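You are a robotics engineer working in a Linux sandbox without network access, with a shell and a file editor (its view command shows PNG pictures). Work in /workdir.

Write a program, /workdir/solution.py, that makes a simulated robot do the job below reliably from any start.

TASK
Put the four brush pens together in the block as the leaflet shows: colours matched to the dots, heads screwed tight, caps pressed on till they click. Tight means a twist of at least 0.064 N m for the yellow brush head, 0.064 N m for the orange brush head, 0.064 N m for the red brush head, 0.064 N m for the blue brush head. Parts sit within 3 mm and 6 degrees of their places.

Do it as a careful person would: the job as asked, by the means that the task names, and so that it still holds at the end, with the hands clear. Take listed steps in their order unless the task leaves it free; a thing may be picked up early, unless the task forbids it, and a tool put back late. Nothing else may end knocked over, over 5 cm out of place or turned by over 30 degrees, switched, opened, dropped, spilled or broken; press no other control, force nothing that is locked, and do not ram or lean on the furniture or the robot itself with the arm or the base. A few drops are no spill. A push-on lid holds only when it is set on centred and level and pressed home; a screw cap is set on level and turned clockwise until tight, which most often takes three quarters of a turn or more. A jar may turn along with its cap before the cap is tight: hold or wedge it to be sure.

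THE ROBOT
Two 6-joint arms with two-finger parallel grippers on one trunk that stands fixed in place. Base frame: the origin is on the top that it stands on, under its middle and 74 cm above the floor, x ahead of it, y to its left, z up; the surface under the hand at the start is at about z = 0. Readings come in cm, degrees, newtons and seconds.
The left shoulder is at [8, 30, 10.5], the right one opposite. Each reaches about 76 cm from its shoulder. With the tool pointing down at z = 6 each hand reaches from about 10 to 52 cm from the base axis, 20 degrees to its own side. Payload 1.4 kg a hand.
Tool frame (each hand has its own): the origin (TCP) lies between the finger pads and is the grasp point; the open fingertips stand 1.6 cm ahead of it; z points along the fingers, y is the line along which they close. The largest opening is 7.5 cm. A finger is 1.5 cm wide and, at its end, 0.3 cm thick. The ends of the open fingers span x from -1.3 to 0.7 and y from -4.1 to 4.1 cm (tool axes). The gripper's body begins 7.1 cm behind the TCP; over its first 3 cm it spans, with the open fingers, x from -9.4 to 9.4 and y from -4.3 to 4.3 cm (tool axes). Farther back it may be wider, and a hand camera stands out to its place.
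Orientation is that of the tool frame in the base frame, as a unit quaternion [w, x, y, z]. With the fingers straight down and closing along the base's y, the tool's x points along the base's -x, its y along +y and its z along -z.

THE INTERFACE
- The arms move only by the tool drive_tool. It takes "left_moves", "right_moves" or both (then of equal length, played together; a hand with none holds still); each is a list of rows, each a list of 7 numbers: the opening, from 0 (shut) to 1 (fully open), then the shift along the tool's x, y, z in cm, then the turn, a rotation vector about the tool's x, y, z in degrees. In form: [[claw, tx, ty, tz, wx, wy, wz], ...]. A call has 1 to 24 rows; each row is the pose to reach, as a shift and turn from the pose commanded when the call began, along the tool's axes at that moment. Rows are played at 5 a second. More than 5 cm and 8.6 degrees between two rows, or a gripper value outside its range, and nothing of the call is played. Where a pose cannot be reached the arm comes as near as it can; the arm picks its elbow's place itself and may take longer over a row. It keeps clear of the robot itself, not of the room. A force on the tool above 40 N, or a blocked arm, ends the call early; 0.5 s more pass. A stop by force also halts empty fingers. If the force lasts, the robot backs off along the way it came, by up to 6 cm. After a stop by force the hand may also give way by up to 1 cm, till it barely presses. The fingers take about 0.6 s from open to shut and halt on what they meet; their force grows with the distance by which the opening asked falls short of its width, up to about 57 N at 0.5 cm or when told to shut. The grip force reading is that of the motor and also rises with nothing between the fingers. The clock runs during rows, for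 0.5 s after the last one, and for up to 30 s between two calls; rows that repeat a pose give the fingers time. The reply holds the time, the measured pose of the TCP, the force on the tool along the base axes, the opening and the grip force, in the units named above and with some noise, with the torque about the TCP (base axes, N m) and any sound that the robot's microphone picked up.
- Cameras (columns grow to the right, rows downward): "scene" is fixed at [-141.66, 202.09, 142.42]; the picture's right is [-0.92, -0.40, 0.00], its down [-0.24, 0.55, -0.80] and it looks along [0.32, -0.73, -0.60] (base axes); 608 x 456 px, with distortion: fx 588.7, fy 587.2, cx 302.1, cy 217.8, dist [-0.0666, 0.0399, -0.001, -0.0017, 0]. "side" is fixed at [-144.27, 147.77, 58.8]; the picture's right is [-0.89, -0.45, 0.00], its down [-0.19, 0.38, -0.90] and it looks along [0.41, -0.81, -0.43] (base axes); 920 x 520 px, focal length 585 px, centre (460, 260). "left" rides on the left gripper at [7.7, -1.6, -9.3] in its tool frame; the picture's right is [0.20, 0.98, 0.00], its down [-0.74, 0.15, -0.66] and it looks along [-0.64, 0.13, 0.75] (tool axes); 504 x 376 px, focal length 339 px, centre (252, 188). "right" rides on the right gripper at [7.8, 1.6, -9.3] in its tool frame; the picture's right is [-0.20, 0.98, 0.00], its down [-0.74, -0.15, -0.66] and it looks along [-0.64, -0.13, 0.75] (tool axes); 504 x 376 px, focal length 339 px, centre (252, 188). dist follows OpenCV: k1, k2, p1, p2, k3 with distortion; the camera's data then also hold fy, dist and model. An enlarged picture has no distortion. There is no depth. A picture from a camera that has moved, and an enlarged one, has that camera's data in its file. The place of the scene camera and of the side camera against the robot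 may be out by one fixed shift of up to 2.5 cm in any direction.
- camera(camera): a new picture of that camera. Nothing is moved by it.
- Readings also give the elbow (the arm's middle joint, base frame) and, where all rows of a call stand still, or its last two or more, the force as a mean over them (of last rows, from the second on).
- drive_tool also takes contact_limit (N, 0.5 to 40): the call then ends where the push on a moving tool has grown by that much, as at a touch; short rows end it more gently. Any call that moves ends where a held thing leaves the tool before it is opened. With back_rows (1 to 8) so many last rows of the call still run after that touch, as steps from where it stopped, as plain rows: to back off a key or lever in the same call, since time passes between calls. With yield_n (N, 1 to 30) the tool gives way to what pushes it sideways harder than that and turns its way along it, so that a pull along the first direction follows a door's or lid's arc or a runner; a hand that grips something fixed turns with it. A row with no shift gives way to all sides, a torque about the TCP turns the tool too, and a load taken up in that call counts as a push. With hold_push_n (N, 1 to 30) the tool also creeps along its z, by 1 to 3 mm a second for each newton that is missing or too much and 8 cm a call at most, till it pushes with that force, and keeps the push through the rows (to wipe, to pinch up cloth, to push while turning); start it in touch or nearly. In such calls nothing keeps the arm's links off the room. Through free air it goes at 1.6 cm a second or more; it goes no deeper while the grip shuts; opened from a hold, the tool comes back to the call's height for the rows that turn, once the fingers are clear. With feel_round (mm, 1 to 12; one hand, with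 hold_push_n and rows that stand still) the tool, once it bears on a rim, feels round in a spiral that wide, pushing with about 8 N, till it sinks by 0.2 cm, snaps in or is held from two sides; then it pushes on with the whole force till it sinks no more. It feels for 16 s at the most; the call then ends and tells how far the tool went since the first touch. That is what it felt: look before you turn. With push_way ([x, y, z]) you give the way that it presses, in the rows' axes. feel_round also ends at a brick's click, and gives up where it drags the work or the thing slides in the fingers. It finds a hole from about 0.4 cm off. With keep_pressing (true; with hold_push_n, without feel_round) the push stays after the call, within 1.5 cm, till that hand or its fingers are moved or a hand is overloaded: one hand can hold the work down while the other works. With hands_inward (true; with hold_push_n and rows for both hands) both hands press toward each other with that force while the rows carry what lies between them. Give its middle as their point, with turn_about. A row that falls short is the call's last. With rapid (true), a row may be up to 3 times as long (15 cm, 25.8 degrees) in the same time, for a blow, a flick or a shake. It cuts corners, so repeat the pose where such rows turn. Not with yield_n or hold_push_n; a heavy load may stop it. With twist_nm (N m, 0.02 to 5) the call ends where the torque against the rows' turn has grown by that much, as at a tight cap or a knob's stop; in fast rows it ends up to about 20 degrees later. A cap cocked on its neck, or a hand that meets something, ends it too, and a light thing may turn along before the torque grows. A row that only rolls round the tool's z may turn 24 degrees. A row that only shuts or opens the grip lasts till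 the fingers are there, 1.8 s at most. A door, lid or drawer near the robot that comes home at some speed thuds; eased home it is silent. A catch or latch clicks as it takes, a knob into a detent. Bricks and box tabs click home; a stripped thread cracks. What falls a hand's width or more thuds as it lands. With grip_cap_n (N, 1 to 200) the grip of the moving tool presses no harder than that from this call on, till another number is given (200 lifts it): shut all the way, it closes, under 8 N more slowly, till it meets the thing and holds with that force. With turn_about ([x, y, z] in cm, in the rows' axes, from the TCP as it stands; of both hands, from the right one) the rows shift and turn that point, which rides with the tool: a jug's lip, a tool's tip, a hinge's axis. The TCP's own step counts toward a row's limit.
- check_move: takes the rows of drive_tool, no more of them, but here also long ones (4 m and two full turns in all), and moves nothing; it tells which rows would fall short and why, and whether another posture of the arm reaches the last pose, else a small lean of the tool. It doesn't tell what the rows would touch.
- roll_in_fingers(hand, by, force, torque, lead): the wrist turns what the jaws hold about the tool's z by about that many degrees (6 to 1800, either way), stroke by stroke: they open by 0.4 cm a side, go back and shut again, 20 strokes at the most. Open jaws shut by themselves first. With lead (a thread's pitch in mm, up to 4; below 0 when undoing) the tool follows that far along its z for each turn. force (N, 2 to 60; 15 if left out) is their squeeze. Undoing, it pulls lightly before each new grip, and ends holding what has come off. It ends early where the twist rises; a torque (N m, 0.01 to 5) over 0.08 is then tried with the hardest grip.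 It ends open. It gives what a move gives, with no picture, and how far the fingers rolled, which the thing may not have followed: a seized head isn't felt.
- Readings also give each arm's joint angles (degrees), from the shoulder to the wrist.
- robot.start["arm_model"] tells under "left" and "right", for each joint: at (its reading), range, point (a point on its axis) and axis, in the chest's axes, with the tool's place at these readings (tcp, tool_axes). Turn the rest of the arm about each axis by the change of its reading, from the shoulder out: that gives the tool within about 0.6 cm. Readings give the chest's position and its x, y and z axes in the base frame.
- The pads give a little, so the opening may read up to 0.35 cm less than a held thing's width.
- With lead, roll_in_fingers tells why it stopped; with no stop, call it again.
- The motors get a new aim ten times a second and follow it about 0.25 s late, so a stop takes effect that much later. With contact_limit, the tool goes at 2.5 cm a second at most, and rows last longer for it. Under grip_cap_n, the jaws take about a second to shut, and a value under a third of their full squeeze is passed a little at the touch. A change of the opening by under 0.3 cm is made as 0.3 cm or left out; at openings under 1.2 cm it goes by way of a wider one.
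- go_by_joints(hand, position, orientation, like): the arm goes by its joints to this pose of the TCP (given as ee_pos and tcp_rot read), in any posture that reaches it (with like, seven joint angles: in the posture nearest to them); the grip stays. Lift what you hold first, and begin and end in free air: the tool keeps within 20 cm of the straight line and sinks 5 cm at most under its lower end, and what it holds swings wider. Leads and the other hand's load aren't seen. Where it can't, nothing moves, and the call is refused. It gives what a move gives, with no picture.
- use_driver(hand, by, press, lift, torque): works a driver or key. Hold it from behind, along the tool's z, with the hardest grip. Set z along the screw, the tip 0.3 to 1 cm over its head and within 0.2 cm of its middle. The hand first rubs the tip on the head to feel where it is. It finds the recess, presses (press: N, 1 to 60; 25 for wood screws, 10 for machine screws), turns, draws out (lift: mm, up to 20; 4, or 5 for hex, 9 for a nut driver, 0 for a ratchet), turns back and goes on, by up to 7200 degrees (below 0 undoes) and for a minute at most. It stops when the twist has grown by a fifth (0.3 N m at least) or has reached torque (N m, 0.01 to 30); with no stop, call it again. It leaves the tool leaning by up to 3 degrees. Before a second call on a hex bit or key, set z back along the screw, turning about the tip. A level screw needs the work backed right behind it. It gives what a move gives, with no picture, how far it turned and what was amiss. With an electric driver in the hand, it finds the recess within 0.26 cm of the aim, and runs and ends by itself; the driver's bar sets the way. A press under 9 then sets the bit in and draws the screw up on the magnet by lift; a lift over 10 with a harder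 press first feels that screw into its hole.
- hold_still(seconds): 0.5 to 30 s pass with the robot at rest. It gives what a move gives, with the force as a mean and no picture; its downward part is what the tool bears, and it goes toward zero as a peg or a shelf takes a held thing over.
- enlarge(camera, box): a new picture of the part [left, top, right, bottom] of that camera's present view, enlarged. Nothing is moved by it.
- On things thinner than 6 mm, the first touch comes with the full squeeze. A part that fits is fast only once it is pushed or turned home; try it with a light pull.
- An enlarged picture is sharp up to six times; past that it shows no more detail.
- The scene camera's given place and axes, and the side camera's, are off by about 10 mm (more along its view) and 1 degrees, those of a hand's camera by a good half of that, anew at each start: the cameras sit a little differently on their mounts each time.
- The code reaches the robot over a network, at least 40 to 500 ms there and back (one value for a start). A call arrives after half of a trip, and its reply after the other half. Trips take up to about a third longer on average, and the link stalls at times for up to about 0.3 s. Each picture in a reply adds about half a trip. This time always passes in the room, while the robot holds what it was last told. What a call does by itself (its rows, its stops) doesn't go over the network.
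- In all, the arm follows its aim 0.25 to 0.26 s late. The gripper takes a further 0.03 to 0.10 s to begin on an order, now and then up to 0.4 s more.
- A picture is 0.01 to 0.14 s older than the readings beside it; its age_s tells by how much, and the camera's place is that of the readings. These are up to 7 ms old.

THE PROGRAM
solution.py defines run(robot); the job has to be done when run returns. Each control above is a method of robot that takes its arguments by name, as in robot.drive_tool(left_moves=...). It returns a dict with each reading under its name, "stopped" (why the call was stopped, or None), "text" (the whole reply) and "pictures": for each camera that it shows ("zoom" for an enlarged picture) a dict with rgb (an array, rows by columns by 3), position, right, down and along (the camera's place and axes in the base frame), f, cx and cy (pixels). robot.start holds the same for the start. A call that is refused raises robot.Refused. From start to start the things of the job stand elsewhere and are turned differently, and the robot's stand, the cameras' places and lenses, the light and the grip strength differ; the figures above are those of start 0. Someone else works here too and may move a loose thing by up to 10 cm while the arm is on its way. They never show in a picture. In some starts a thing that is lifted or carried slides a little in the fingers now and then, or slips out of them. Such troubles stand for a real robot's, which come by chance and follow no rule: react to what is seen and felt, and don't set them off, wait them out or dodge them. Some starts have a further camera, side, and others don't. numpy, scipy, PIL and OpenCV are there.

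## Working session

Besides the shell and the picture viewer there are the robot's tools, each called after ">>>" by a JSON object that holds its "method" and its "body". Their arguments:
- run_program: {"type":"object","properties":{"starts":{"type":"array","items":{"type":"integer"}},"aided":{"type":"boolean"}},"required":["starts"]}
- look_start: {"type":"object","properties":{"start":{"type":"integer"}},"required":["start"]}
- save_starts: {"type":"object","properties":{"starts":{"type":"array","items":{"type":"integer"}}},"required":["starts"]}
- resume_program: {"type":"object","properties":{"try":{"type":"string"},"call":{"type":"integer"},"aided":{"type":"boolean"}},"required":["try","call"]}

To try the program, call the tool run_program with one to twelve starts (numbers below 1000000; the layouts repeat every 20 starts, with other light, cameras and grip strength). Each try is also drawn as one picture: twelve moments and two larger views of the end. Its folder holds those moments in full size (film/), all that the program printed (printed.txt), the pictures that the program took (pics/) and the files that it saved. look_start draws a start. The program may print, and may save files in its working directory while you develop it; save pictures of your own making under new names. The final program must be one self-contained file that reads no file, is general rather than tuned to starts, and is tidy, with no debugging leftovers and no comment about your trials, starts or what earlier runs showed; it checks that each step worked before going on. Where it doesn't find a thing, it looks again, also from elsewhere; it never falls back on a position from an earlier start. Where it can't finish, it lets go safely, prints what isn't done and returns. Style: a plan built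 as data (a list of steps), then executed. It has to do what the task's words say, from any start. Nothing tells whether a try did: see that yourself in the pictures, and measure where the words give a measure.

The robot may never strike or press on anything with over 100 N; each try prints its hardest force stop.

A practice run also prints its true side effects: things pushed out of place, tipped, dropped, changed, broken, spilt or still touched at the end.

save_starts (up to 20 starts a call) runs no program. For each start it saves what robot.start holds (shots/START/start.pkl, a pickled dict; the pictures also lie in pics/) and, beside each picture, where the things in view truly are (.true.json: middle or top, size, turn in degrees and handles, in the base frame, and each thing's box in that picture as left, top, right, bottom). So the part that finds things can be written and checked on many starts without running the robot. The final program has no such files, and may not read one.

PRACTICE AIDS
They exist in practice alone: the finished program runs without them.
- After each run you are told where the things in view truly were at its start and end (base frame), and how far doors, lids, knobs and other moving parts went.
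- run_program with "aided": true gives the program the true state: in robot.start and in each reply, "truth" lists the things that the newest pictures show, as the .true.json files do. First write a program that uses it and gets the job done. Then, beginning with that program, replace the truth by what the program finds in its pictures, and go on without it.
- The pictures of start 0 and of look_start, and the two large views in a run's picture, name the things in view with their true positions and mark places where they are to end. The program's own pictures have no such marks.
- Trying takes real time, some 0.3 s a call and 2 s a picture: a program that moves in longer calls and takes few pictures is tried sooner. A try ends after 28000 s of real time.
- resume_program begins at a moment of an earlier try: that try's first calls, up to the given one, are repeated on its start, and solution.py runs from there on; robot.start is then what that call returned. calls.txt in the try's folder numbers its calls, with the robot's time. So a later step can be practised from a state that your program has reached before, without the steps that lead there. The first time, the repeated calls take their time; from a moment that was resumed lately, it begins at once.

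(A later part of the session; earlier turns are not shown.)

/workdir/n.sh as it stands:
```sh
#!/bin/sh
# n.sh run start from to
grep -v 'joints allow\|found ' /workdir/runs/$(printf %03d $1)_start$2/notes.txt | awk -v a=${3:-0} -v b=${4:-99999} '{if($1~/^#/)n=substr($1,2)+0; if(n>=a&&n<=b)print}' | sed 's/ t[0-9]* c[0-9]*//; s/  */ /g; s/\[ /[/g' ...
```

```bash
cd /workdir && cat src/i_*.py src/j_*.py src/k_*.py
```

```text
# ------------------------------------------------------------ measuring parts

SEAT = {"barrel": 2.1, "cartridge": 0.6, "head": 8.0, "cap": 10.8}  # over the table, else over the barrel's foot


def fit_part(cell, shots, part, shift, turn, frame=None, at=None):
    frame = part.frame if frame is None else frame
    pivot = apply(frame, (part.length / 2 if at is None else at) * EZ)
    others = cell.bench.bodies([part]) + [(arm.load.pieces, arm.load.frame) for arm in cell.arms.values()
                                          if arm.load not in (None, part)]
    return Fit(shots, part.pieces, frame, part.spread(frame, shift, turn), pivot, others, 3.0)


def end_for_end(part, frame):
    return frame @ pose(part.length * EZ, about(0, np.pi))


def roughness(cell, shot, part, frame):
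    """How uneven the face at the frame's foot looks: a bore is, a flat end is not. None if it is not seen."""
    face = apply(frame, lathe((0.2, 0), (0.4, 0), (0.55, 0)))
    if -frame[:3, 2] @ unit(shot.camera[:3, 3] - frame[:3, 3]) < 0.45:
        return None
    if not in_sight(shot, face, cell.bench.bodies([part]), 3).all():
        return None
    light = ndimage.map_coordinates(cv2.GaussianBlur(shot.rgb.max(2), (0, 0), 0.8), shot.project(face).T[::-1], order=1)
    low, high = np.percentile(light, (8, 92))
    return (high - low) / (high + 0.1)


def cap_evidence(cell, shots, part, fit):
    """How surely a fitted cap points the right way (above 0) or the wrong way, and the fit the other way."""
    other = fit_part(cell, shots, part, 0.1, 3.0, end_for_end(part, fit.frame))
    evidence = (fit.votes.mean() - other.votes.mean()) / 0.05
    for shot, (sign, frame) in itertools.product(shots, ((1, fit.frame), (-1, other.frame))):
        rough = roughness(cell, shot, part, frame)
        if rough is not None:
            evidence += sign * np.clip((rough - 0.14) / 0.08, -1, 1)
            note("rough", sign, rough)
    note("cap", evidence, fit.votes.mean() - other.votes.mean())
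    return evidence, other


def inspect(cell, part):
    """Measures a loose part in two near pictures; looks for it if it is not where it was."""
    for _ in range(4):
        if part.frame is None:
            cell.search([part], part.last_seen)
        part.last_seen, axis, shots, sights = part.middle, part.frame[:3, 2], [], []
        for elevation in ((55, 90), (25, 65)):
            def cost(q, sight):
                alike = sum(6 * np.maximum(sight @ earlier - 0.75, 0) / 0.25 for earlier in sights)
                return alike - 4 * (part.kind == "cap" and len(sights)) * np.minimum(np.abs(sight @ axis), 0.75)

            for distance, targets in (((14, 22), (0.15, 0.85)), ((14, 34), (0.5,))):
                shot = cell.look_at(cell.nearest_first(part.middle), part.middle, distance, elevation, cost=cost, skip=[part],
                                    must_see=[part.point(t * part.length) + 0.5 * EZ for t in targets])
                if shot is not None:
                    shots.append(shot)
                    sights.append(unit(part.middle - shot.camera[:3, 3]))
                    break
        fit = fit_part(cell, shots, part, 0.4, (8, 8, 15))
        if fit.count > 40 and fit.match > 0.6 and all(still_there(cell, s, part, fit.frame) for s in shots):
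            part.frame = fit.frame
            if part.kind == "cap":
                evidence, other = cap_evidence(cell, shots, part, fit)
                part.frame = fit.frame if evidence > 0 else other.frame
            note("inspect", part, fit.match, fit.count)
            return
        note("inspect failed", part, fit.match, fit.count)
        part.frame = None
        for shot in shots[::-1]:
            recognise(shot, cell.bench)
    raise Trouble(f"the {part.name} cannot be made out")


def still_there(cell, shot, part, frame=None):
    """False if the picture should show the part at its pose and does not."""
    fit = fit_part(cell, [shot], part, 0.08, 1.5, frame)
    return fit.seen < 0.25 or fit.match > 0.45


def squared(grip):
    """A part's pose in the tool's frame as two flat pads leave it."""
    axis, height = unit(grip[:3, 2] * (1, 0, 1)), apply(inv(grip), PAD)[2]
    return pose(apply(grip, height * EZ) * (1, 0, 1) - height * axis, np.stack([np.cross(EY, axis), EY, axis], 1))


def gauge(cell, arm, shots, shift=0.3, turn=6.0):
    """Measures how the held part sits in the fingers."""
    part, tool = arm.load, arm.tool
    guess = tool @ squared(arm.grip)
    spread = np.zeros((6, 5))
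    spread[:3, :3], spread[3:, 3:] = guess[:3, :3] * (shift, 0.07, shift), guess[:3, :2] * (0.8, turn) * DEG
    fit = Fit(shots, part.pieces, guess, spread, apply(tool, PAD), cell.bench.bodies(), 3.0)
    note("gauge", part, fit.match, fit.count, fit.error * (shift, 0.07, shift, 0.8, turn))
    if fit.match < 0.5 or fit.count < 30:
        if turn < 20:
            return gauge(cell, arm, shots, 0.7, 25.0)
        raise Trouble(f"the {part.name} is not seen in the fingers")
    part.frame, arm.grip = fit.frame, inv(tool) @ fit.frame
    return fit


def pen_parts(bench, colour, upto=None):
    return [bench.parts[kind, colour] for kind in KINDS[:KINDS.index(upto) if upto else None]]


def fit_pen(cell, shots, parts, lean=0.4):
    """Measures how the parts of one pen, taken together, stand in their hole."""
    base, guess = parts[0].frame, seat(cell.bench, parts[0])
    pieces = [piece.moved(inv(base) @ part.frame) for part in parts for piece in part.pieces]
    others = cell.bench.bodies(parts) + [(arm.load.pieces, arm.load.frame) for arm in cell.arms.values() if arm.load]
    fit = Fit(shots, pieces, guess, parts[0].spread(guess, (0.08, 0.08, 0.04), (lean, lean, 0.3)), apply(guess, 1.5 * EZ), others, 3.0)
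    note("pen", parts[0], fit.match, fit.count, fit.error * (0.08, 0.08, 0.04, lean, lean, 0.3))
    if fit.match > 0.45:
        for part in parts:
            part.frame = fit.frame @ inv(base) @ part.frame
    return fit


def seat(bench, part):
    """The pose that a part has in the finished pen."""
    if part.kind == "barrel":
        return bench.block @ pose((*bench.hole(part.colour), SEAT["barrel"]))
    return bench.parts["barrel", part.colour].frame @ pose(SEAT[part.kind] * EZ)


def off_seat(bench, part):
    """How far a part is from its seat: sideways, upward, and its lean in degrees."""
    off = inv(seat(bench, part)) @ part.frame
    return np.linalg.norm(apply(off, part.length / 2 * EZ)[:2]), off[2, 3], np.arccos(min(off[2, 2], 1)) / DEG


# --------------------------------------------------------- picking and placing

SQUEEZE = {"barrel": 25, "cartridge": 15, "head": 25, "cap": 20}
HOVER = 1.2
MOUTH = {"barrel": 2.8, "cartridge": 8.0, "head": 1.8, "cap": 3.05}  # over its seat, where a part's foot meets the pen
ENTRY = {"barrel": (2.0, 2.5), "cartridge": (7.3, 7.93), "head": (-0.5, 1.2), "cap": (-0.3, 1.6)}
LET_GO = {"barrel": 0.1, "cartridge": 0.8, "head": 0.0, "cap": -0.6}  # over its seat, where it may be let go


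def in_rack(bench, part):
    return any(np.linalg.norm(apply(bench.frame, slot) - part.point(0)) < 0.5 for slot in SLOTS.get(part.kind, ()))


def reach_for(arm, tool, part):
    """Brings the open fingers round a part along a straight line, steering on the way."""
    away = arm.offset(tool, PAD)
    for distance in (2.6, 1.8, 1.0, 0.5, 0.0):
        if distance < np.linalg.norm(away) - 0.3:
            step = shifted(tool, distance * unit(away))
            if arm.glide(step, speed=4.0)["stopped"] or np.linalg.norm(arm.offset(step, PAD)) > 0.55 or np.linalg.norm(arm.force) > 9:
                raise Trouble(f"the fingers met something on their way to the {part.name}")
            if distance:
                arm.steer(step, PAD)


def pick(cell, part, transfer):
    arm, tool = cell.arms[transfer.hand], transfer.pick
    cell.approach(arm, tool, transfer.pick_opening)
    if not still_there(cell, cell.look(arm), part):
        part.last_seen, part.frame = part.middle, None
        raise Trouble(f"the {part.name} is no longer where it was")
    reach_for(arm, tool, part)
    miss = arm.offset(tool, PAD)
    arm.set_opening(0.0, SQUEEZE[part.kind])
    note("grip", part, arm.width, arm.force, miss, arm.offset(tool, PAD))
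    if not -0.5 < arm.width - 2 * part.radius < 0.3:
        arm.set_opening(transfer.pick_opening)
        part.last_seen, part.frame = part.middle, None
        raise Trouble(f"the fingers did not close on the {part.name}")
    arm.load, arm.grip, part.held = part, squared(inv(arm.tool) @ part.frame), True
    arm.glide(shifted(tool, transfer.source.rise * EZ), speed=4.0, rest=0)
    cell.back_out(arm)


def let_go(cell, arm, opening):
    part, arm.load = arm.load, None
    part.held = False
    arm.set_opening(opening)
    cell.back_out(arm)


def tool_for(arm, frame, like):
    """The tool's pose that puts the held part at a frame, with the part's spin that brings it nearest to like."""
    tools = frame @ spins(arm.load.kind, 1) @ inv(arm.grip)
    return tools[np.einsum("nij,ij->n", tools[:, :3, :3], like[:3, :3]).argmax()]


def lay_down(cell, arm, transfer):
    """Puts the held part down on the mat."""
    part, frame = arm.load, shifted(transfer.target.frame, 0.08 * EZ)
    above = shifted(tool_for(arm, frame, transfer.place), transfer.target.rise * EZ)
    cell.travel(arm, arm.model.joints(cell.way_out(arm, above, arm.width))[0])
    gauge(cell, arm, [cell.look(arm)])
    tool = tool_for(arm, frame, transfer.place)
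    q, room = arm.model.joints(tool[None])
    if room[0] < 0 or gaps(*arm.balls(q), cell.bench.ground())[0, N_FINGER:len(hand_balls(arm.hand, 0))].min() < 0.4:
        tool = shifted(transfer.place, (frame[2, 3] - part.balls(transfer.place @ arm.grip)[:, 2].min()) * EZ)
    cell.make_room(arm, arm.model.joints(tool[None])[0])
    arm.glide(tool, speed=2.0, contact_limit=5.0)
    let_go(cell, arm, transfer.place_opening)


def watch(cell, arm, tools, points):
    """Brings the other hand's camera to where it sees points from the side while the arm has these poses."""
    watcher, middle = cell.other(arm), np.mean(points, 0)
    own = unit((middle - (tools[0] @ arm.model.mount)[:3, 3]) * (1, 1, 0))

    def cost(q, sight):
        return 3 * (unit(sight * (1, 1, 0)) @ own) ** 2

    for distance, elevation in (((15, 23), (20, 42)), ((15, 34), (0, 55))):
        q = cell.viewpoint(watcher, middle, distance, elevation, cost, points, avoid=arm.model.joints(np.array(tools))[0],
                           skip=[part for part in cell.bench.resting() if np.linalg.norm((part.middle - middle)[:2]) < 2])
        if q is not None:
            cell.travel(watcher, q)
            if watcher.opening < MAX_OPEN:
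                watcher.set_opening(MAX_OPEN)
            return [watcher]
    return []


def measure_held(cell, arm, watchers, lean=0.4):
    """Measures the held part and the pen that it is to join."""
    part, shots = arm.load, [cell.look(each) for each in [arm] + watchers]
    if part.kind != "barrel":
        fit_pen(cell, shots, pen_parts(cell.bench, part.colour, part.kind), lean)
    fit = gauge(cell, arm, shots)
    if part.kind == "cap":
        cap_evidence(cell, shots, part, fit)


def line_up(cell, arm, watchers, like):
    """Holds the part over its seat, measuring both and correcting. Returns the tool's pose at the seat."""
    part, bench, mouth = arm.load, cell.bench, MOUTH[arm.load.kind]
    for _ in range(4):
        measure_held(cell, arm, watchers)
        tool = tool_for(arm, pose(apply(seat(bench, part), mouth * EZ) - mouth * EZ, bench.block[:3, :3]), like)
        over = shifted(tool, (mouth + HOVER) * EZ)
        change = as_six(inv(part.frame) @ over @ arm.grip)
        note("line up", part, change / np.repeat([1, DEG], 3))
        arm.glide(over, speed=4.0, turn=20.0)
        if np.linalg.norm(change[:3]) < 0.7 and np.linalg.norm(change[3:]) < 4 * DEG:
            return tool
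    raise Trouble(f"the {part.name} does not stay in line")


def lower(arm, tool, point, mouth, end):
    """Lowers a point of the tool, steering till it is at the mouth. Returns the height over the pose where it bears."""
    free = 0.0
    for height in np.r_[np.arange(mouth + HOVER - 0.3, end + 0.1, -0.3), end]:
        step = shifted(tool, height * EZ)
        arm.glide(step, speed=1.6)
        short = arm.offset(step, point)[2]
        if short > 0.35 or (short > 0.12 and arm.force[2] > free + 5):
            break
        if height > mouth + 0.1:
            arm.steer(step, point)
            free = arm.force[2]
        else:
            note("lower", height, arm.offset(step, point), arm.force, free)
    return arm.offset(tool, point)[2]


def set_on(cell, arm, transfer):
    """Sets the held part into or onto its place in the block and lets it go."""
    part, bench = arm.load, cell.bench
    mouth, goal = MOUTH[part.kind], seat(bench, part)
    tool = tool_for(arm, goal, transfer.place)
    over = shifted(tool, (mouth + HOVER) * EZ)
    cell.arrive(arm, over)
    watchers = watch(cell, arm, [over, tool, cell.way_out(arm, tool, transfer.place_opening)],
                     [apply(goal, (mouth + h) * EZ) for h in (0.1, 1.5)])
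    for attempt in range(5):
        tool = line_up(cell, arm, watchers, tool)
        reached = lower(arm, tool, arm.grip[:3, 3], mouth + 0.3, ENTRY[part.kind][0])
        measure_held(cell, arm, watchers, 1.5)
        foot = apply(inv(seat(bench, part)), part.point(0))
        note("reached", part, reached, foot)
        if max(reached, foot[2]) < ENTRY[part.kind][1] and np.linalg.norm(foot[:2]) < 0.25:
            break
        arm.glide(shifted(tool, (mouth + HOVER) * EZ), speed=3.0)
    else:
        raise Trouble(f"the {part.name} does not go in")
    if part.kind != "head":
        clicks = arm.clicks
        arm.set_opening(0.0, 45)
        note("pushed", arm.push(tool, apply(arm.grip, apply(inv(arm.grip), PAD) * EZ), LET_GO[part.kind], lambda h, m: arm.clicks > clicks))
    else:
        arm.glide(shifted(tool, reached * EZ), rest=0)
    let_go(cell, arm, transfer.place_opening)
    shots = [cell.look(each) for each in [arm] + watchers]
    if part.kind != "barrel":
        fit_pen(cell, shots, pen_parts(bench, part.colour, part.kind))
    fit = fit_part(cell, shots, part, (0.1, 0.1, 0.5), 2.0, seat(bench, part) @ pose(off_seat(bench, part)[1] * EZ))
    part.frame = fit.frame
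    note("placed", part, fit.match, fit.count, np.array(off_seat(bench, part)))


def bring(cell, part):
    """Takes a part from where it is to its place in the block, by way of the mat if it must."""
    for _ in range(5):
        if part.frame is None or not in_rack(cell.bench, part):
            inspect(cell, part)
        transfer = plan_transfer(cell, part, shifted(seat(cell.bench, part), max(LET_GO[part.kind], 0) * EZ))
        note("plan", part, [(t.hand, round(t.worth, 2)) for t in transfer.route])
        pick(cell, part, transfer)
        if transfer.target.final:
            return set_on(cell, cell.arms[transfer.hand], transfer)
        lay_down(cell, cell.arms[transfer.hand], transfer)
    raise Trouble(f"the {part.name} cannot be turned to suit a hand")


def get_ready(cell):
    for arm in cell.arms.values():
        arm.glide(shifted(arm.tool @ pose(axes=about(1, -10 * DEG)), 3.5 * EZ), speed=6.0, rest=0)
        cell.retire(arm)
    cell.find_bench()
    for arm in sorted(cell.arms.values(), key=lambda arm: -len(arm.model.views)):
        cell.survey(arm)
    cell.search(list(cell.bench.parts.values()))


# ------------------------------------------------------- pressing and screwing

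def press(cell, part):
    """Presses a part home from above with shut fingertips."""
    bench, solids = cell.bench, cell.bench.obstacles(pen_parts(cell.bench, part.colour))
    top, proud = apply(seat(bench, part), part.length * EZ), max(off_seat(bench, part)[1], 0)
    tilts = np.arange(0, 76, 5) * DEG
    tips = np.array([(min(0.1 + 3 * tilt, 0.55), 0, 1.55) for tilt in tilts])
    tools = pose(top) @ spins("cap")[:, None] @ pose(axes=about(1, -tilts) @ DOWN) @ pose(-tips)
    lever = np.linalg.norm(top[:2] - (tools @ np.append(-WRIST_TO_TCP - WRIST * EZ, 1))[..., :2], axis=-1)
    scores = np.array([np.minimum(ease(cell, cell.arms[hand], tools, 0.0, proud + 1.5, solids), 0.6) for hand in HANDS])
    h, s, t = np.unravel_index((scores * (1 - lever / 30)).argmax(), scores.shape)
    if scores[h, s, t] <= 0:
        raise Trouble(f"no hand can press the {part.name}")
    arm, tool = cell.arms[HANDS[h]], tools[s, t]
    note("press", part, arm.hand, tilts[t] / DEG, lever[s, t], scores[h, s, t])
    arm.set_opening(0.0, 20)
    cell.arrive(arm, shifted(tool, (proud + HOVER) * EZ))
    note("touch", lower(arm, tool, tips[t], proud, -0.6))
    clicks = arm.clicks
    note("pressed", arm.push(tool, tips[t], -1.0, lambda height, moved: arm.clicks > clicks))
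    arm.glide(shifted(tool, (proud + 1.5) * EZ), speed=5.0, rest=0)
    cell.back_out(arm)


def measure(cell, part):
    """Measures from two sides how a part sits on its pen."""
    bench, shots = cell.bench, []
    pen, point = pen_parts(bench, part.colour), part.point(part.length - 1 if part.length > 8 else 1)
    for arm in cell.nearest_first(point):
        shot = cell.look_at([arm], point, (13, 26), (5, 35), skip=pen, avoid=cell.other(arm).q[None])
        shots += [] if shot is None else [shot]
    if part.kind != "barrel":
        fit_pen(cell, shots, pen_parts(bench, part.colour, part.kind))
    fit = fit_part(cell, shots, part, (0.1, 0.1, 0.5), 2.0, seat(bench, part) @ pose(0.2 * EZ))
    part.frame = fit.frame
    note("placed", part, fit.match, fit.count, np.array(off_seat(bench, part)))


def plan_strokes(cell, part):
    """The arm and its poses for the longest clockwise stroke about a head, with the hand as upright as can be."""
    solids, best = cell.bench.obstacles(pen_parts(cell.bench, part.colour)), (0, None, None)
    tilts = np.arange(0, 61, 5) * DEG
    tools = pose(part.point(1.6)) @ spins("head", 5)[::-1] @ pose(axes=about(1, -tilts) @ DOWN)[:, None] @ pose(-PAD)
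    for arm in cell.arms.values():
        for tilt, ring_, fine in zip(tilts, tools, ease(cell, arm, tools, 3.6, 0.0, solids) > 0.15):
            for first in np.flatnonzero(fine):
                run = np.roll(np.arange(len(fine)), -first)[:25]
                run = run[np.logical_and.accumulate(fine[run])]
                q = solve(arm.hand, ring_[run])[0]
                worth = (len(run) - 1) * (1 - tilt / (70 * DEG)) - np.ptp(q[:, :5], axis=0).sum()
                if worth > best[0]:
                    best = (worth, arm, ring_[run])
    return best[1:]
```

```bash
cd /workdir && cat exp/dev.py exp/e7.py exp/e8.py exp/e9.py tools/ed.py tools/lib.py tools/plantest.py tools/pics.py
```

```text
import pickle,time,traceback,os,sys,io
np.set_printoptions(precision=2,suppress=True,linewidth=250,legacy='1.25') if np.__version__>='2' else np.set_printoptions(precision=2,suppress=True,linewidth=250)
NAMES={'barrel':'pen barrel','cartridge':'ink cartridge','head':'brush head','cap':'brush cap'}
class Rec:
    me=None
    def __init__(s,robot):
        s.r=robot; s.start=robot.start; s.Refused=robot.Refused; s.f=open('log.pkl','wb'); s.n=0; s.t=0; s.truth={}; s.txt=open('notes.txt','w'); Rec.me=s; s._w('start',{},robot.start)
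    def _w(s,name,k,r):
        s.t=r.get('t',s.t); s.truth.update({x['name']:x for x in r.get('truth') or []}); s.last=r
        r=dict(r); r['pictures']={c:{**{a:b for a,b in p.items() if a!='rgb'},'png':cv2.imencode('.png',np.ascontiguousarray(p['rgb']))[1] if c not in('scene','side') else None} for c,p in (r.get('pictures') or {}).items()}
        if name in('camera','enlarge') and 'cell' in s.__dict__: r['state']=state_of(s.cell)
        pickle.dump((name,k,r),s.f); s.f.flush()
        if name not in('camera','enlarge','start'):
            x=[l for l in r['text'].split('\n') if l and not l.startswith(('t:','left_','right_','chest','head pan','left joints allow','right joints allow'))]
            if x: note('TEXT',name,*x)
    def world(s):
        b=s.__dict__.get('cell') and s.cell.bench
        if not b or b.frame is None: return np.eye(4)
        try: B=pickle.load(open('/workdir/exp/boards.pkl','rb'))[int(os.getcwd().split('start')[-1])%20]
        except Exception: return np.eye(4)
        return B@inv(b.frame)
    def __getattr__(s,name):
        def f(**k):
            r=getattr(s.r,name)(**k); s.n+=1; s._w(name,k,r); return r
        return f
def note(*a):
    R=Rec.me; o=[]
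    for x in a:
        if isinstance(x,Part):
            t=R and R.truth.get(x.colour+' '+NAMES[x.kind]); o.append(x.name)
            if t and x.frame is not None and a[0] in('inspect','placed','line up','found'): o.append('err%s'%(apply(R.world(),x.middle)-t['centre'])+' tilt%d'%t['tilt']+(' dir%.2f'%(x.frame[:3,2]@lying_axes((t['yaw']-90)*DEG)[:,2]) if t['tilt']>45 else ''))
        else: o.append('%.2f'%x if isinstance(x,(float,np.floating)) else str(x))
    if R: print('#%d t%.0f c%.0f'%(R.n,R.t,time.process_time()),*o,file=R.txt,flush=True)
    else: print(*o)
def state_of(cell):
    def plain(o,drop): return {k:v for k,v in vars(o).items() if k not in drop}
    return pickle.dumps(dict(bench=plain(cell.bench,('parts',)),parts={k:plain(p,('pieces','radius','length')) for k,p in cell.bench.parts.items()},arms={h:(plain(a,('robot','model','load')),vars(a.model),a.load and (a.load.kind,a.load.colour)) for h,a in cell.arms.items()}))
def put_state(cell,S):
    S=pickle.loads(S); vars(cell.bench).update(S['bench'])
    for k,p in cell.bench.parts.items(): vars(p).update(S['parts'][k])
    for h,a in cell.arms.items(): A=S['arms'][h]; vars(a).update(A[0]); vars(a.model).update(A[1]); a.load=cell.bench.parts[A[2]] if len(A)>2 and A[2] else None
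    return cell
def save_state(cell):
    open('state%d.pkl'%Rec.me.n,'wb').write(state_of(cell)); note('STATE')
def load_state(robot,files):
    import glob
    cell=robot.cell=Cell(robot)
    for f in [g for p in files for g in sorted(glob.glob('/workdir/runs/'+p))[::-1]]:
        put_state(cell,open(f,'rb').read())
        if all(np.linalg.norm(cell.arms[h].read[:3,3]-robot.start[h+'_ee_pos'])<.15 for h in HANDS): note('LOADED',f); return cell
    raise Exception('no state')
def zoom(cell,arm,point,half=45):
    s=cell.snap(arm); u,v=s.project(point); u=int(np.clip(u,half,504-half)); v=int(np.clip(v,half,376-half))
    cell.robot.enlarge(camera=arm.hand,box=[u-half,v-half,u+half,v+half])
def tr(p):
    t=Rec.me.truth.get(p.colour+' '+NAMES[p.kind]); return t and {k:v for k,v in t.items() if k not in('box','name','size')}
def run(robot):
    robot=Rec(robot); cell=robot.cell=Cell(robot)
    try:
        get_ready(cell)
        for p in cell.bench.parts.values(): note('found',p)
        save_state(cell)
        for c in ('orange',):
          for k in KINDS[:3]:
            p=cell.bench.parts[k,c]; bring(cell,p); save_state(cell)
            if k=='cartridge': press(cell,p); measure(cell,p); save_state(cell)
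    except Exception: note(traceback.format_exc()); print(traceback.format_exc()[-600:])
    print(time.process_time())
def zoom(cell,arm,point,half=45):
    s=cell.snap(arm); u,v=s.project(point); u=int(np.clip(u,half,504-half)); v=int(np.clip(v,half,376-half))
    cell.robot.enlarge(camera=arm.hand,box=[u-half,v-half,u+half,v+half])
def tr(p):
    t=Rec.me.truth.get(p.colour+' '+NAMES[p.kind]); return t and {k:v for k,v in t.items() if k not in('box','name','size')}
def run(robot):
    robot=Rec(robot); cell=load_state(robot,['012_start*/state*.pkl'])
    try:
        p=cell.bench.parts['head','orange']; bring(cell,p); save_state(cell); note(tr(p))
        arm,tools=plan_strokes(cell,p); note(arm.hand,len(tools),np.arccos(-tools[0,2,2])/DEG)
        cell.approach(arm,tools[0],3.6)
        w,=watch(cell,arm,list(tools[::6]),[p.point(0.1),p.point(1.5)])
        reach_for(arm,tools[0],p); save_state(cell); zoom(cell,w,p.point(1))
        for i in range(7):
            arm.set_opening(0,8); note('grip',arm.width,arm.offset(tools[0],PAD),arm.force,arm.torque)
            for part in np.array_split(shifted(tools[1:],-.15*EZ),3):
                arm.trace(part,rest=2); note('turn',arm.offset(part[-1],PAD),arm.force,arm.torque,rotvec(arm.tool[:3,:3]@part[-1,:3,:3].T)/DEG)
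            arm.set_opening(3.6); arm.trace(tools[::-1],turn=40); zoom(cell,w,p.point(1)); note(tr(p)); save_state(cell)
    except Exception: note(traceback.format_exc()); print(traceback.format_exc()[-200:])
def run(robot):
    robot=Rec(robot); cell=load_state(robot,['013_start1/state117.pkl'])
    def stroke(arm,tools,n):
        arm.set_opening(0,n); note('grip',n,arm.width,robot.last[arm.hand+'_gripper_force'],arm.offset(tools[0],PAD),arm.force,arm.torque); T=[]
        for part in np.array_split(shifted(tools[1:],-.08*EZ),4):
            arm.trace(part,rest=2); note('turn',arm.offset(part[-1],PAD),arm.force,arm.torque,rotvec(arm.tool[:3,:3]@part[-1,:3,:3].T)/DEG); T.append(arm.torque[2])
        arm.set_opening(3.6); arm.trace(tools[::-1],turn=40); return T
    try:
        p=cell.bench.parts['head','orange']; arm,tools=plan_strokes(cell,p); w=cell.other(arm); tools=shifted(tools,-.2*EZ); arm.glide(tools[0]); y=None
        for i in range(9):
            T=stroke(arm,tools,8); zoom(cell,w,p.point(1)); note(tr(p))
            if y is not None and abs(tr(p)['yaw']-y)<10: break
            y=tr(p)['yaw']
        stroke(arm,tools[:9],15); zoom(cell,w,p.point(1)); note(tr(p))
        cell.back_out(arm); measure(cell,p); save_state(cell)
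    except Exception: note(traceback.format_exc())
    try:
        c=cell.bench.parts['cap','orange']; bring(cell,c); note(tr(c))
        for a in cell.arms.values(): zoom(cell,a,c.point(0))
        press(cell,c); measure(cell,c); note(tr(c)); save_state(cell)
        for a in cell.arms.values(): zoom(cell,a,c.point(0))
    except Exception: note(traceback.format_exc())
    try:
        if not any(a.load for a in cell.arms.values()):
            cell.approach(arm,tools[0],3.6); reach_for(arm,tools[0],p)
            for n in (20,28,40,60):
                stroke(arm,tools[:9],n); zoom(cell,arm,p.point(1)); note(tr(p))
    except Exception: note(traceback.format_exc())
import glob
def _f(f): return glob.glob('/workdir/src/'+f+'_*.py')[0] if len(f)==1 else f
def sub(f,a,b,n=1):
    f=_f(f); s=open(f).read(); assert a in s,(f,a); assert n==0 or s.count(a)==1,('many',f,a); open(f,'w').write(s.replace(a,b))
def between(f,a,b,new):
    f=_f(f); s=open(f).read(); i=s.index(a); j=s.index(b,i+1) if b else len(s); open(f,'w').write(s[:i]+new+s[j:])
import sys,pickle,glob,os,json
sys.path.insert(0,'/workdir/tools')
from mont import mont
exec(open('/workdir/src/a_kin.py').read())
exec(open('/workdir/exp/common.py').read())
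def load(run,start='*'):
    p=glob.glob(f'/workdir/runs/{int(run):03d}_start{start}')[0]
    L=[]
    with open(p+'/log.pkl','rb') as f:
        while True:
            try: L.append(pickle.load(f))
            except Exception: break
    return L
def rgb_of(p):
    if 'rgb' not in p: p['rgb']=cv2.imdecode(p['png'],1)
    return p['rgb']
for _f in sorted(glob.glob('/workdir/src/[b-z]_*.py')): exec(compile(open(_f).read(),_f,'exec'))
def draw(shot,fits=(),scale=1,lines=()):
    im=cv2.resize((np.clip(shot.rgb,0,1)[:,:,::-1]**.8*255).astype(np.uint8),None,fx=scale,fy=scale,interpolation=cv2.INTER_CUBIC)
    def dot(p,c): cv2.circle(im,tuple(int(round(((x+.5)*scale-.5)*8)) for x in p),6,c,-1,cv2.LINE_AA,3)
    for f in fits:
        i=0
        for s,l,_ in getattr(f,'views',[]):
            if s is shot:
                for p,v in zip(l.pixels,f.votes[i:]): dot(p,(0,255,0) if v>.15 else (255,0,255))
            i+=len(l)
    for l in lines:
        for p in l.pixels: dot(p,(255,255,0))
    return im
def shape_normal(f,model,G,keys,extra=False):
    """normal equations for shape params with the fit's pose marginalised"""
    P0=model(G); A=[]
    if not hasattr(shape_normal,'c') or shape_normal.c[0]!=(dict(G),keys):
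        D=[]
        for k in keys:
            P1=model({**G,k:G[k]+1e-5})
            D.append([(b.corners-a.corners)/1e-5 for a,b in zip(P0,P1)])
        shape_normal.c=((dict(G),keys),[np.array(x) for x in zip(*D)])
    D=shape_normal.c[1]; Jp=[];Js=[]
    for s,l,fl in f.views:
        ac=np.einsum('ni,nij->nj',l.normals,fl); X=np.c_[apply(inv(f.frame),l.points),np.ones(len(l))]
        d=np.zeros((len(l),len(keys),3))
        for i in set(l.piece):
            m=np.flatnonzero(l.piece==i); C=P0[i].corners; pc=np.linalg.norm(X[m,None,:3]-C,axis=2); cc=np.linalg.norm(C[:,None]-C,axis=2)
            a,b=np.divmod((pc[:,:,None]+pc[:,None]-cc).reshape(len(m),-1).argmin(1),len(C)); t=(pc[np.arange(len(m)),a]/(cc[a,b]+1e-9))[:,None]
            d[m]=(D[i][:,a]*(1-t)+D[i][:,b]*t).transpose(1,0,2)@f.frame[:3,:3].T
        J=np.einsum('nkb,nb->nk',d,ac[:,:3])
        if extra:
            u=(l.pixels-s.centre); rad=(u*l.normals).sum(1)
            J=np.c_[J,rad/100,rad*(u**2).sum(1)/s.f**2/100,np.ones(len(l))*(l.material==5),np.ones(len(l))*(l.material==9)]
        Js.append(J); Jp.append(ac@f.spread)
    Js=np.vstack(Js);Jp=np.vstack(Jp); w=f.votes/(f.votes+.25)
    App=Jp.T@(w[:,None]*Jp)+np.eye(Jp.shape[1]); Aps=Jp.T@(w[:,None]*Js); K=np.linalg.solve(App,Aps).T
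    return Js.T@(w[:,None]*Js)-K@Aps, Js.T@(w*f.miss)-K@(Jp.T@(w*f.miss)-f.error)
def gain_of(rgbs):
    m=np.median([x for x in map(mat_colour,rgbs) if x is not None],0); g=MAT_TINT/m; return g/g.mean()
NAMES={'barrel':'pen barrel','cartridge':'ink cartridge','head':'brush head','cap':'brush cap'}
def true_frame(t,kind):
    R=lying_axes((t['yaw']-90)*DEG)@about(1,(t['tilt']-90)*DEG) if t['tilt']>30 else about(2,t['yaw']*DEG)
    return pose(t['centre'],R)@pose([0,0,-LENGTH[kind]/2])
def moves(L,h):
    cmd=reading_pose(L[0][2],h); out=[]
    for i,(n,k,r) in enumerate(L):
        if n=='go_by_joints' and k['hand']==h: w,x,y,z=k['orientation']; cmd=pose(k['position'],Rotation.from_quat([x,y,z,w]).as_matrix())
        if n=='drive_tool' and h+'_moves' in k:
            P=np.array([cmd]+[cmd@nudge(np.array(x[1:])*np.repeat([1,DEG],3)) for x in k[h+'_moves']]); cmd=P[-1]
            out.append((i,solve(h,P)[0],solve(h,reading_pose(r,h))[0],r,k))
            if r['stopped']: cmd=reading_pose(r,h)
    return out
exec(open('/workdir/exp/dev.py').read())
class Fake:
    def __init__(s,L,n):
        s.L,s.n=L,n; s.start=pickle.load(open('/workdir/shots/0/start.pkl','rb'))
    def camera(s,camera,**k):
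        r=s.L[s.n][2]; s.n+=1; [rgb_of(p) for p in r['pictures'].values()]; return r
    enlarge=camera
def cell_at(L,n): return put_state(Cell(Fake(L,n)),L[n][2]['state'])
def shots_at(L,ns):
    out=[]
    for n in ns:
        if not(out and n==last+1): c=cell_at(L,n)
        out.append(c.look(c.arms[L[n][1]['camera']])); last=n
    return c,out
BOARDS=pickle.load(open('/workdir/exp/boards.pkl','rb'))
def truth_at(L,n,c,start,part):
    for i in range(n,0,-1):
        for t in L[i][2].get('truth') or []:
            if t['name']==part.colour+' '+NAMES[part.kind]: return apply(c.bench.frame@inv(BOARDS[int(start)%20]),t['centre']),t
def crop(shot,point,fits=(),half=60,size=360,lines=()):
    k=size/2/half; im=draw(shot,fits,k,lines); u,v=(shot.project(point)+.5)*k
    return cv2.getRectSubPix(im,(size,size),(float(u),float(v)))
exec(open('/workdir/tools/lib.py').read())
import time
def layouts():
    out={}
    for s in sorted(map(int,os.listdir('/workdir/shots'))):
        T=out.setdefault(s%20,{})
        for f in glob.glob(f'/workdir/shots/{s}/pics/*.true.json'):
            for t in json.load(open(f))['things']: T[t['name']]=t
    return out
class R: start=pickle.load(open('/workdir/shots/0/start.pkl','rb'))
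def layout_cell(s,T):
    c=Cell(R); b=c.bench; b.frame=b.block=BOARDS[s]; b.dot_votes=np.eye(4)
    for p in b.parts.values():
        t=T.get(p.colour+' '+NAMES[p.kind]); p.frame=true_frame(t,p.kind) if t else pose([0,0,-20])
    return c
def plan_view(c,p,txt,half=9,n=250):
    g=np.linspace(half,-half,n); X=np.stack(np.meshgrid(g,g,indexing='ij')+(np.zeros((n,n)),),-1)+p.middle*(1,1,0); im=np.zeros((n,n,3),np.uint8)
    for z,v in ((.5,40),(1.0,70),(1.9,110),(3.2,160),(4.6,200),(8,255)): im[gaps(X+z*EZ,0.,c.bench.obstacles([p])+c.bench.ground())<0]=v
    im[gaps(X+p.middle[2]*EZ,0.,p.solids())<0]=(0,0,255); cv2.putText(im,txt,(3,14),0,.5,(0,255,0)); return im
if __name__=='__main__':
  ims=[]
  for s,T in sorted(layouts().items()):
    c=layout_cell(s,T); b=c.bench; t0=time.time(); o=[]
    for k in KINDS:
        for col in COLOURS[::-1 if k in('barrel','head') else 1]:
            p=b.parts[k,col]; g=seat(b,p)
            if p.frame[2,3]>0:
                try:
                    t=plan_transfer(c,p,shifted(g,.8*EZ*(k=='cartridge'))); o.append('>'.join('%s%d'%(x.hand[0],x.worth*10) for x in t.route)+('^' if k=='cap' and p.upright else 'v' if p.frame[2,2]<-.5 else ''))
                    if t.worth<.25: ims.append(plan_view(c,p,'%d %s %.2f'%(s,p.name,t.worth)))
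                except Trouble: o.append('FAIL'); ims.append(plan_view(c,p,'%d %s FAIL'%(s,p.name)))
            p.frame=g
        o.append('|')
    print(s,*o,round(time.time()-t0))
  mont(ims,'/workdir/view/a.png',6,250)
exec(open('/workdir/tools/lib.py').read())
ims=[]
for a in sys.argv[1:]:
    r,s,ns=a.split(':'); L=load(r,s)
    for n in map(int,ns.split(',')):
        im=np.ascontiguousarray(rgb_of(list(L[n][2]['pictures'].values())[0])[:,:,::-1]); cv2.putText(im,f'{s}#{n}',(3,14),0,.5,(255,0,255)); ims.append(im)
c=2 if len(ims)<5 else 3
mont(ims,'/workdir/view/a.png',c,1512//c)
```

View /workdir/start0/pics/000_left.png

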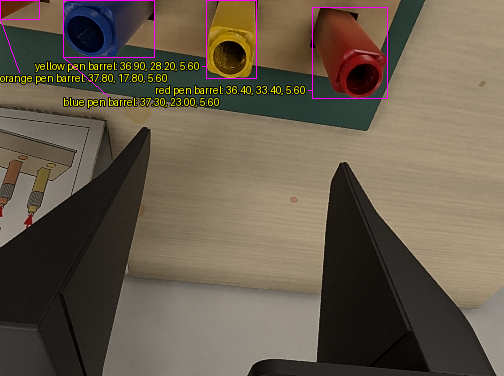

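```bash
cd /workdir && ls runs view runs/015_start1 | head -80; ./n.sh 15 1 | tail -70
```

```text
runs:
002_start1
003_start1
005_start0
006_start1
007_start0
007_start1
007_start7
008_start0
008_start13
009_start1
009_start14
009_start6
010_start1
011_start1
012_start1
012_start14
012_start6
013_start1
014_start1
015_start1

runs/015_start1:
calls.txt
film
film.png
log.pkl
notes.txt
pics
printed.txt
solution.py
state144.pkl
state53.pkl

view:
a.png
scenes.png
#92 pen orange barrel 0.88 151 [0.05 -0.03 -0.15 -0.3 -0.25 -0.02]
#92 gauge orange cap 0.78 75 [-0.05 -0.01 -0.04 -0.13 -0.05]
#92 cap 0.54 0.03
#92 reached orange cap 0.07 [-0.04 0.04 0.19]
#94 push [0.1 0.05 0.11] 0.00 2.69 [0.1 1.2 -1.1] 1.91
#95 push [0.01 0.02 0.01] 0.10 2.69 [0. -0.1 1.3] 1.91
#96 push [0.04 -0. -0.07] 0.08 2.90 [-0.1 0. 3.6] 1.91
#97 push [0.05 0.05 -0.09] 0.02 4.65 [0.1 -1.3 4.8] 1.91
#98 push [0.04 0.06 -0.09] 0.00 6.32 [0.4 0.6 3.4] 1.91
#99 push [0.03 0.06 -0.2 ] 0.10 6.32 [0.1 0.3 5.2] 1.91
#100 push [-0.02 0. -0.24] 0.05 8.10 [-0.1 -0.9 7.2] 1.91
#101 push [-0.08 0.02 -0.33] 0.08 8.13 [0.4 0.6 8.2] 1.91
#102 push [-0.07 0.05 -0.36] 0.04 9.86 [0.4 -0.3 9.1] 1.91
#103 push [-0.01 0.1 -0.51] 0.15 9.78 [-0.7 -1.3 11.1] 1.91
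#104 push [0.04 -0.01 -0.5 ] -0.01 11.45 [0.2 0. 9.7] 1.91
#105 push [0.02 -0.07 -0.6 ] 0.10 11.45 [-0.1 1.1 11.7] 1.91
#106 pushed 0.10
#110 pen orange barrel 0.91 126 [0.02 0.02 -0.04 -0.05 -0.07 0.02]
#110 placed orange cap err[-0. -0.02 -0.07] tilt0 0.93 112 [0.03 0.15 0.45]
#110 {'centre': [36.9, 2.6, 14.9], 'yaw': 131.0, 'tilt': 0, 'foot_top_z': [13.1, 16.8]}
#114 press orange cap left 20.00 4.10 0.57
#118 steer [0.07 -0.05 -0.1 ]
#119 steer [0.06 -0.03 -0.01]
#120 steer [0.03 0.01 -0. ]
#121 lower 0.15 [0.06 -0.02 0.14] [1.1 -2.1 2.3] 2.00
#122 lower -0.15 [0.2 -0.15 0.34] [2.2 -1.5 5.8] 2.00
#123 touch 0.14
#124 push [0.13 -0.09 0.13] 0.01 12.00 [0.1 0.5 6.4] 0.00
#125 push [-0.1 0.04 0.1 ] 0.03 14.67 [-1.1 1.5 5.5] 0.00
#126 push [-0.09 0.02 0.05] 0.05 16.91 [-0.8 -0.1 9.9] 0.00
#127 TEXT drive_tool heard: snap
#127 push [-0.14 0.01 -0.08] 0.13 16.53 [-1.3 0.9 11.2] 0.00
#128 push [-0. -0.07 -0.14] 0.06 20.53 [1. -0.1 16.4] 0.00
#129 push [-0.05 0.03 -0.18] 0.04 23.21 [-1. 1.1 15.7] 0.00
#130 push [-0.13 -0.04 -0.23] 0.05 25.46 [0.1 0.3 19.9] 0.00
#131 push [-0.2 0.03 -0.31] 0.08 27.36 [-0.5 1.3 21.2] 0.00
#132 push [-0.18 0.02 -0.46] 0.14 27.62 [-0.3 0.1 22.7] 0.00
#133 push [-0.15 -0.04 -0.63] 0.18 29.32 [0.3 0.4 24.9] 0.00
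#134 push [-0.12 -0.03 -0.9 ] 0.27 29.83 [-0.8 1.3 24.7] 0.00
#135 push [-0.14 -0.08 -0.93] 0.03 32.38 [-1.4 0. 26.5] 0.00
#136 push [-0.17 -0.11 -0.96] 0.03 34.49 [-0.9 1.5 27.2] 0.00
#137 pressed -0.02
#144 pen orange barrel 0.93 172 [0.01 0.03 0.02 0.04 -0.32 0.04]
#144 placed orange cap err[-0.05 0.03 0.02] tilt0 1.00 126 [0.02 0.08 0.55]
#144 {'centre': [36.9, 2.5, 14.8], 'yaw': 131.0, 'tilt': 0, 'foot_top_z': [12.9, 16.6]}
#144 STATE
#152 grip 20 2.02 18.80 [0.07 0.05 -0.04] [-1.2 1.34 -0.36] [-0.02 0.02 0.01]
#153 turn [0.03 -0.09 0.03] [1. -0.24 4.48] [0.04 -0.02 0.3 ] [-0.42 0.12 1.46]
#154 turn [0.1 -0.09 -0.01] [-1.59 1.52 0.75] [0. 0.01 0.23] [-0.3 -0.15 1.37]
#155 turn [0.16 -0.12 -0. ] [-0.9 0.85 0.21] [0.04 -0.01 0.18] [-0.4 -0.3 0.92]
#156 turn [0.21 -0.16 -0.01] [-0.79 0.75 0.19] [0.04 0.02 0.07] [-0.48 -0.28 0.31]
#160 {'centre': [36.9, 2.5, 13.0], 'yaw': 50.0, 'tilt': 0, 'foot_top_z': [10.1, 15.9]}
#161 grip 28 2.00 29.60 [0.07 0.01 -0.02] [-0.19 0.09 0.07] [0. 0.03 -0.01]
#162 turn [0.03 -0.09 -0.08] [1.68 -2.06 3.76] [0.08 0. 0.43] [-0.13 0.05 2.31]
#163 turn [0.14 -0.15 -0.08] [-1.92 2.09 0.08] [0.02 -0.02 0.39] [-0.14 -0.35 2.31]
#164 turn [0.23 -0.16 -0.08] [-0.56 0.51 1.46] [0. 0.01 0.27] [-0.33 -0.4 1.28]
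#165 turn [0.08 -0.18 -0.1 ] [-2.24 2.51 0.08] [-0.03 -0.04 0.11] [0.01 0. 0.6 ]
#169 {'centre': [36.9, 2.5, 13.0], 'yaw': 53.0, 'tilt': 0, 'foot_top_z': [10.1, 15.9]}
#170 grip 40 2.00 39.30 [0.09 0.03 0.12] [0.56 -0.8 2.65] [-0.04 -0.02 0. ]
#171 turn [0.06 -0.09 0.18] [0.46 -0.88 5.56] [0.07 0.01 0.5 ] [-0.39 0.03 2.63]
#172 turn [0.17 -0.11 0.19] [-0.97 0.77 0.47] [0.02 -0.01 0.5 ] [-0.44 -0.23 3.09]
#173 turn [0.15 -0.13 0.13] [1.03 -0.63 6.2 ] [0.04 0. 0.32] [-0.35 -0.27 1.74]
#174 turn [0.17 -0.16 0.11] [1.15 -0.97 7.06] [0.03 0.04 0.15] [-0.45 -0.49 1. ]
#178 {'centre': [36.9, 2.5, 13.0], 'yaw': 50.0, 'tilt': 0, 'foot_top_z': [10.1, 15.9]}
#179 grip 60 2.00 50.50 [0.06 -0.04 0.1 ] [-1.81 1.38 0.29] [-0.04 0.01 0.01]
#180 turn [0.04 -0.08 0.05] [-0.58 -0.2 1.29] [0.04 -0.01 0.52] [-0.19 0.28 2.78]
#181 turn [0.14 -0.13 0.04] [-2.14 1.59 0.75] [0.04 0.01 0.61] [-0.27 0.13 3.81]
#182 turn [0.23 -0.17 0.06] [-1.99 2.3 0.35] [0.03 0. 0.42] [-0.29 -0.13 2.45]
#183 turn [0.21 -0.19 0.03] [0.66 0.04 1.82] [0.02 0.03 0.18] [-0.22 -0.4 1.16]
#187 {'centre': [36.9, 2.5, 13.0], 'yaw': 50.0, 'tilt': 0, 'foot_top_z': [10.1, 15.9]}
```

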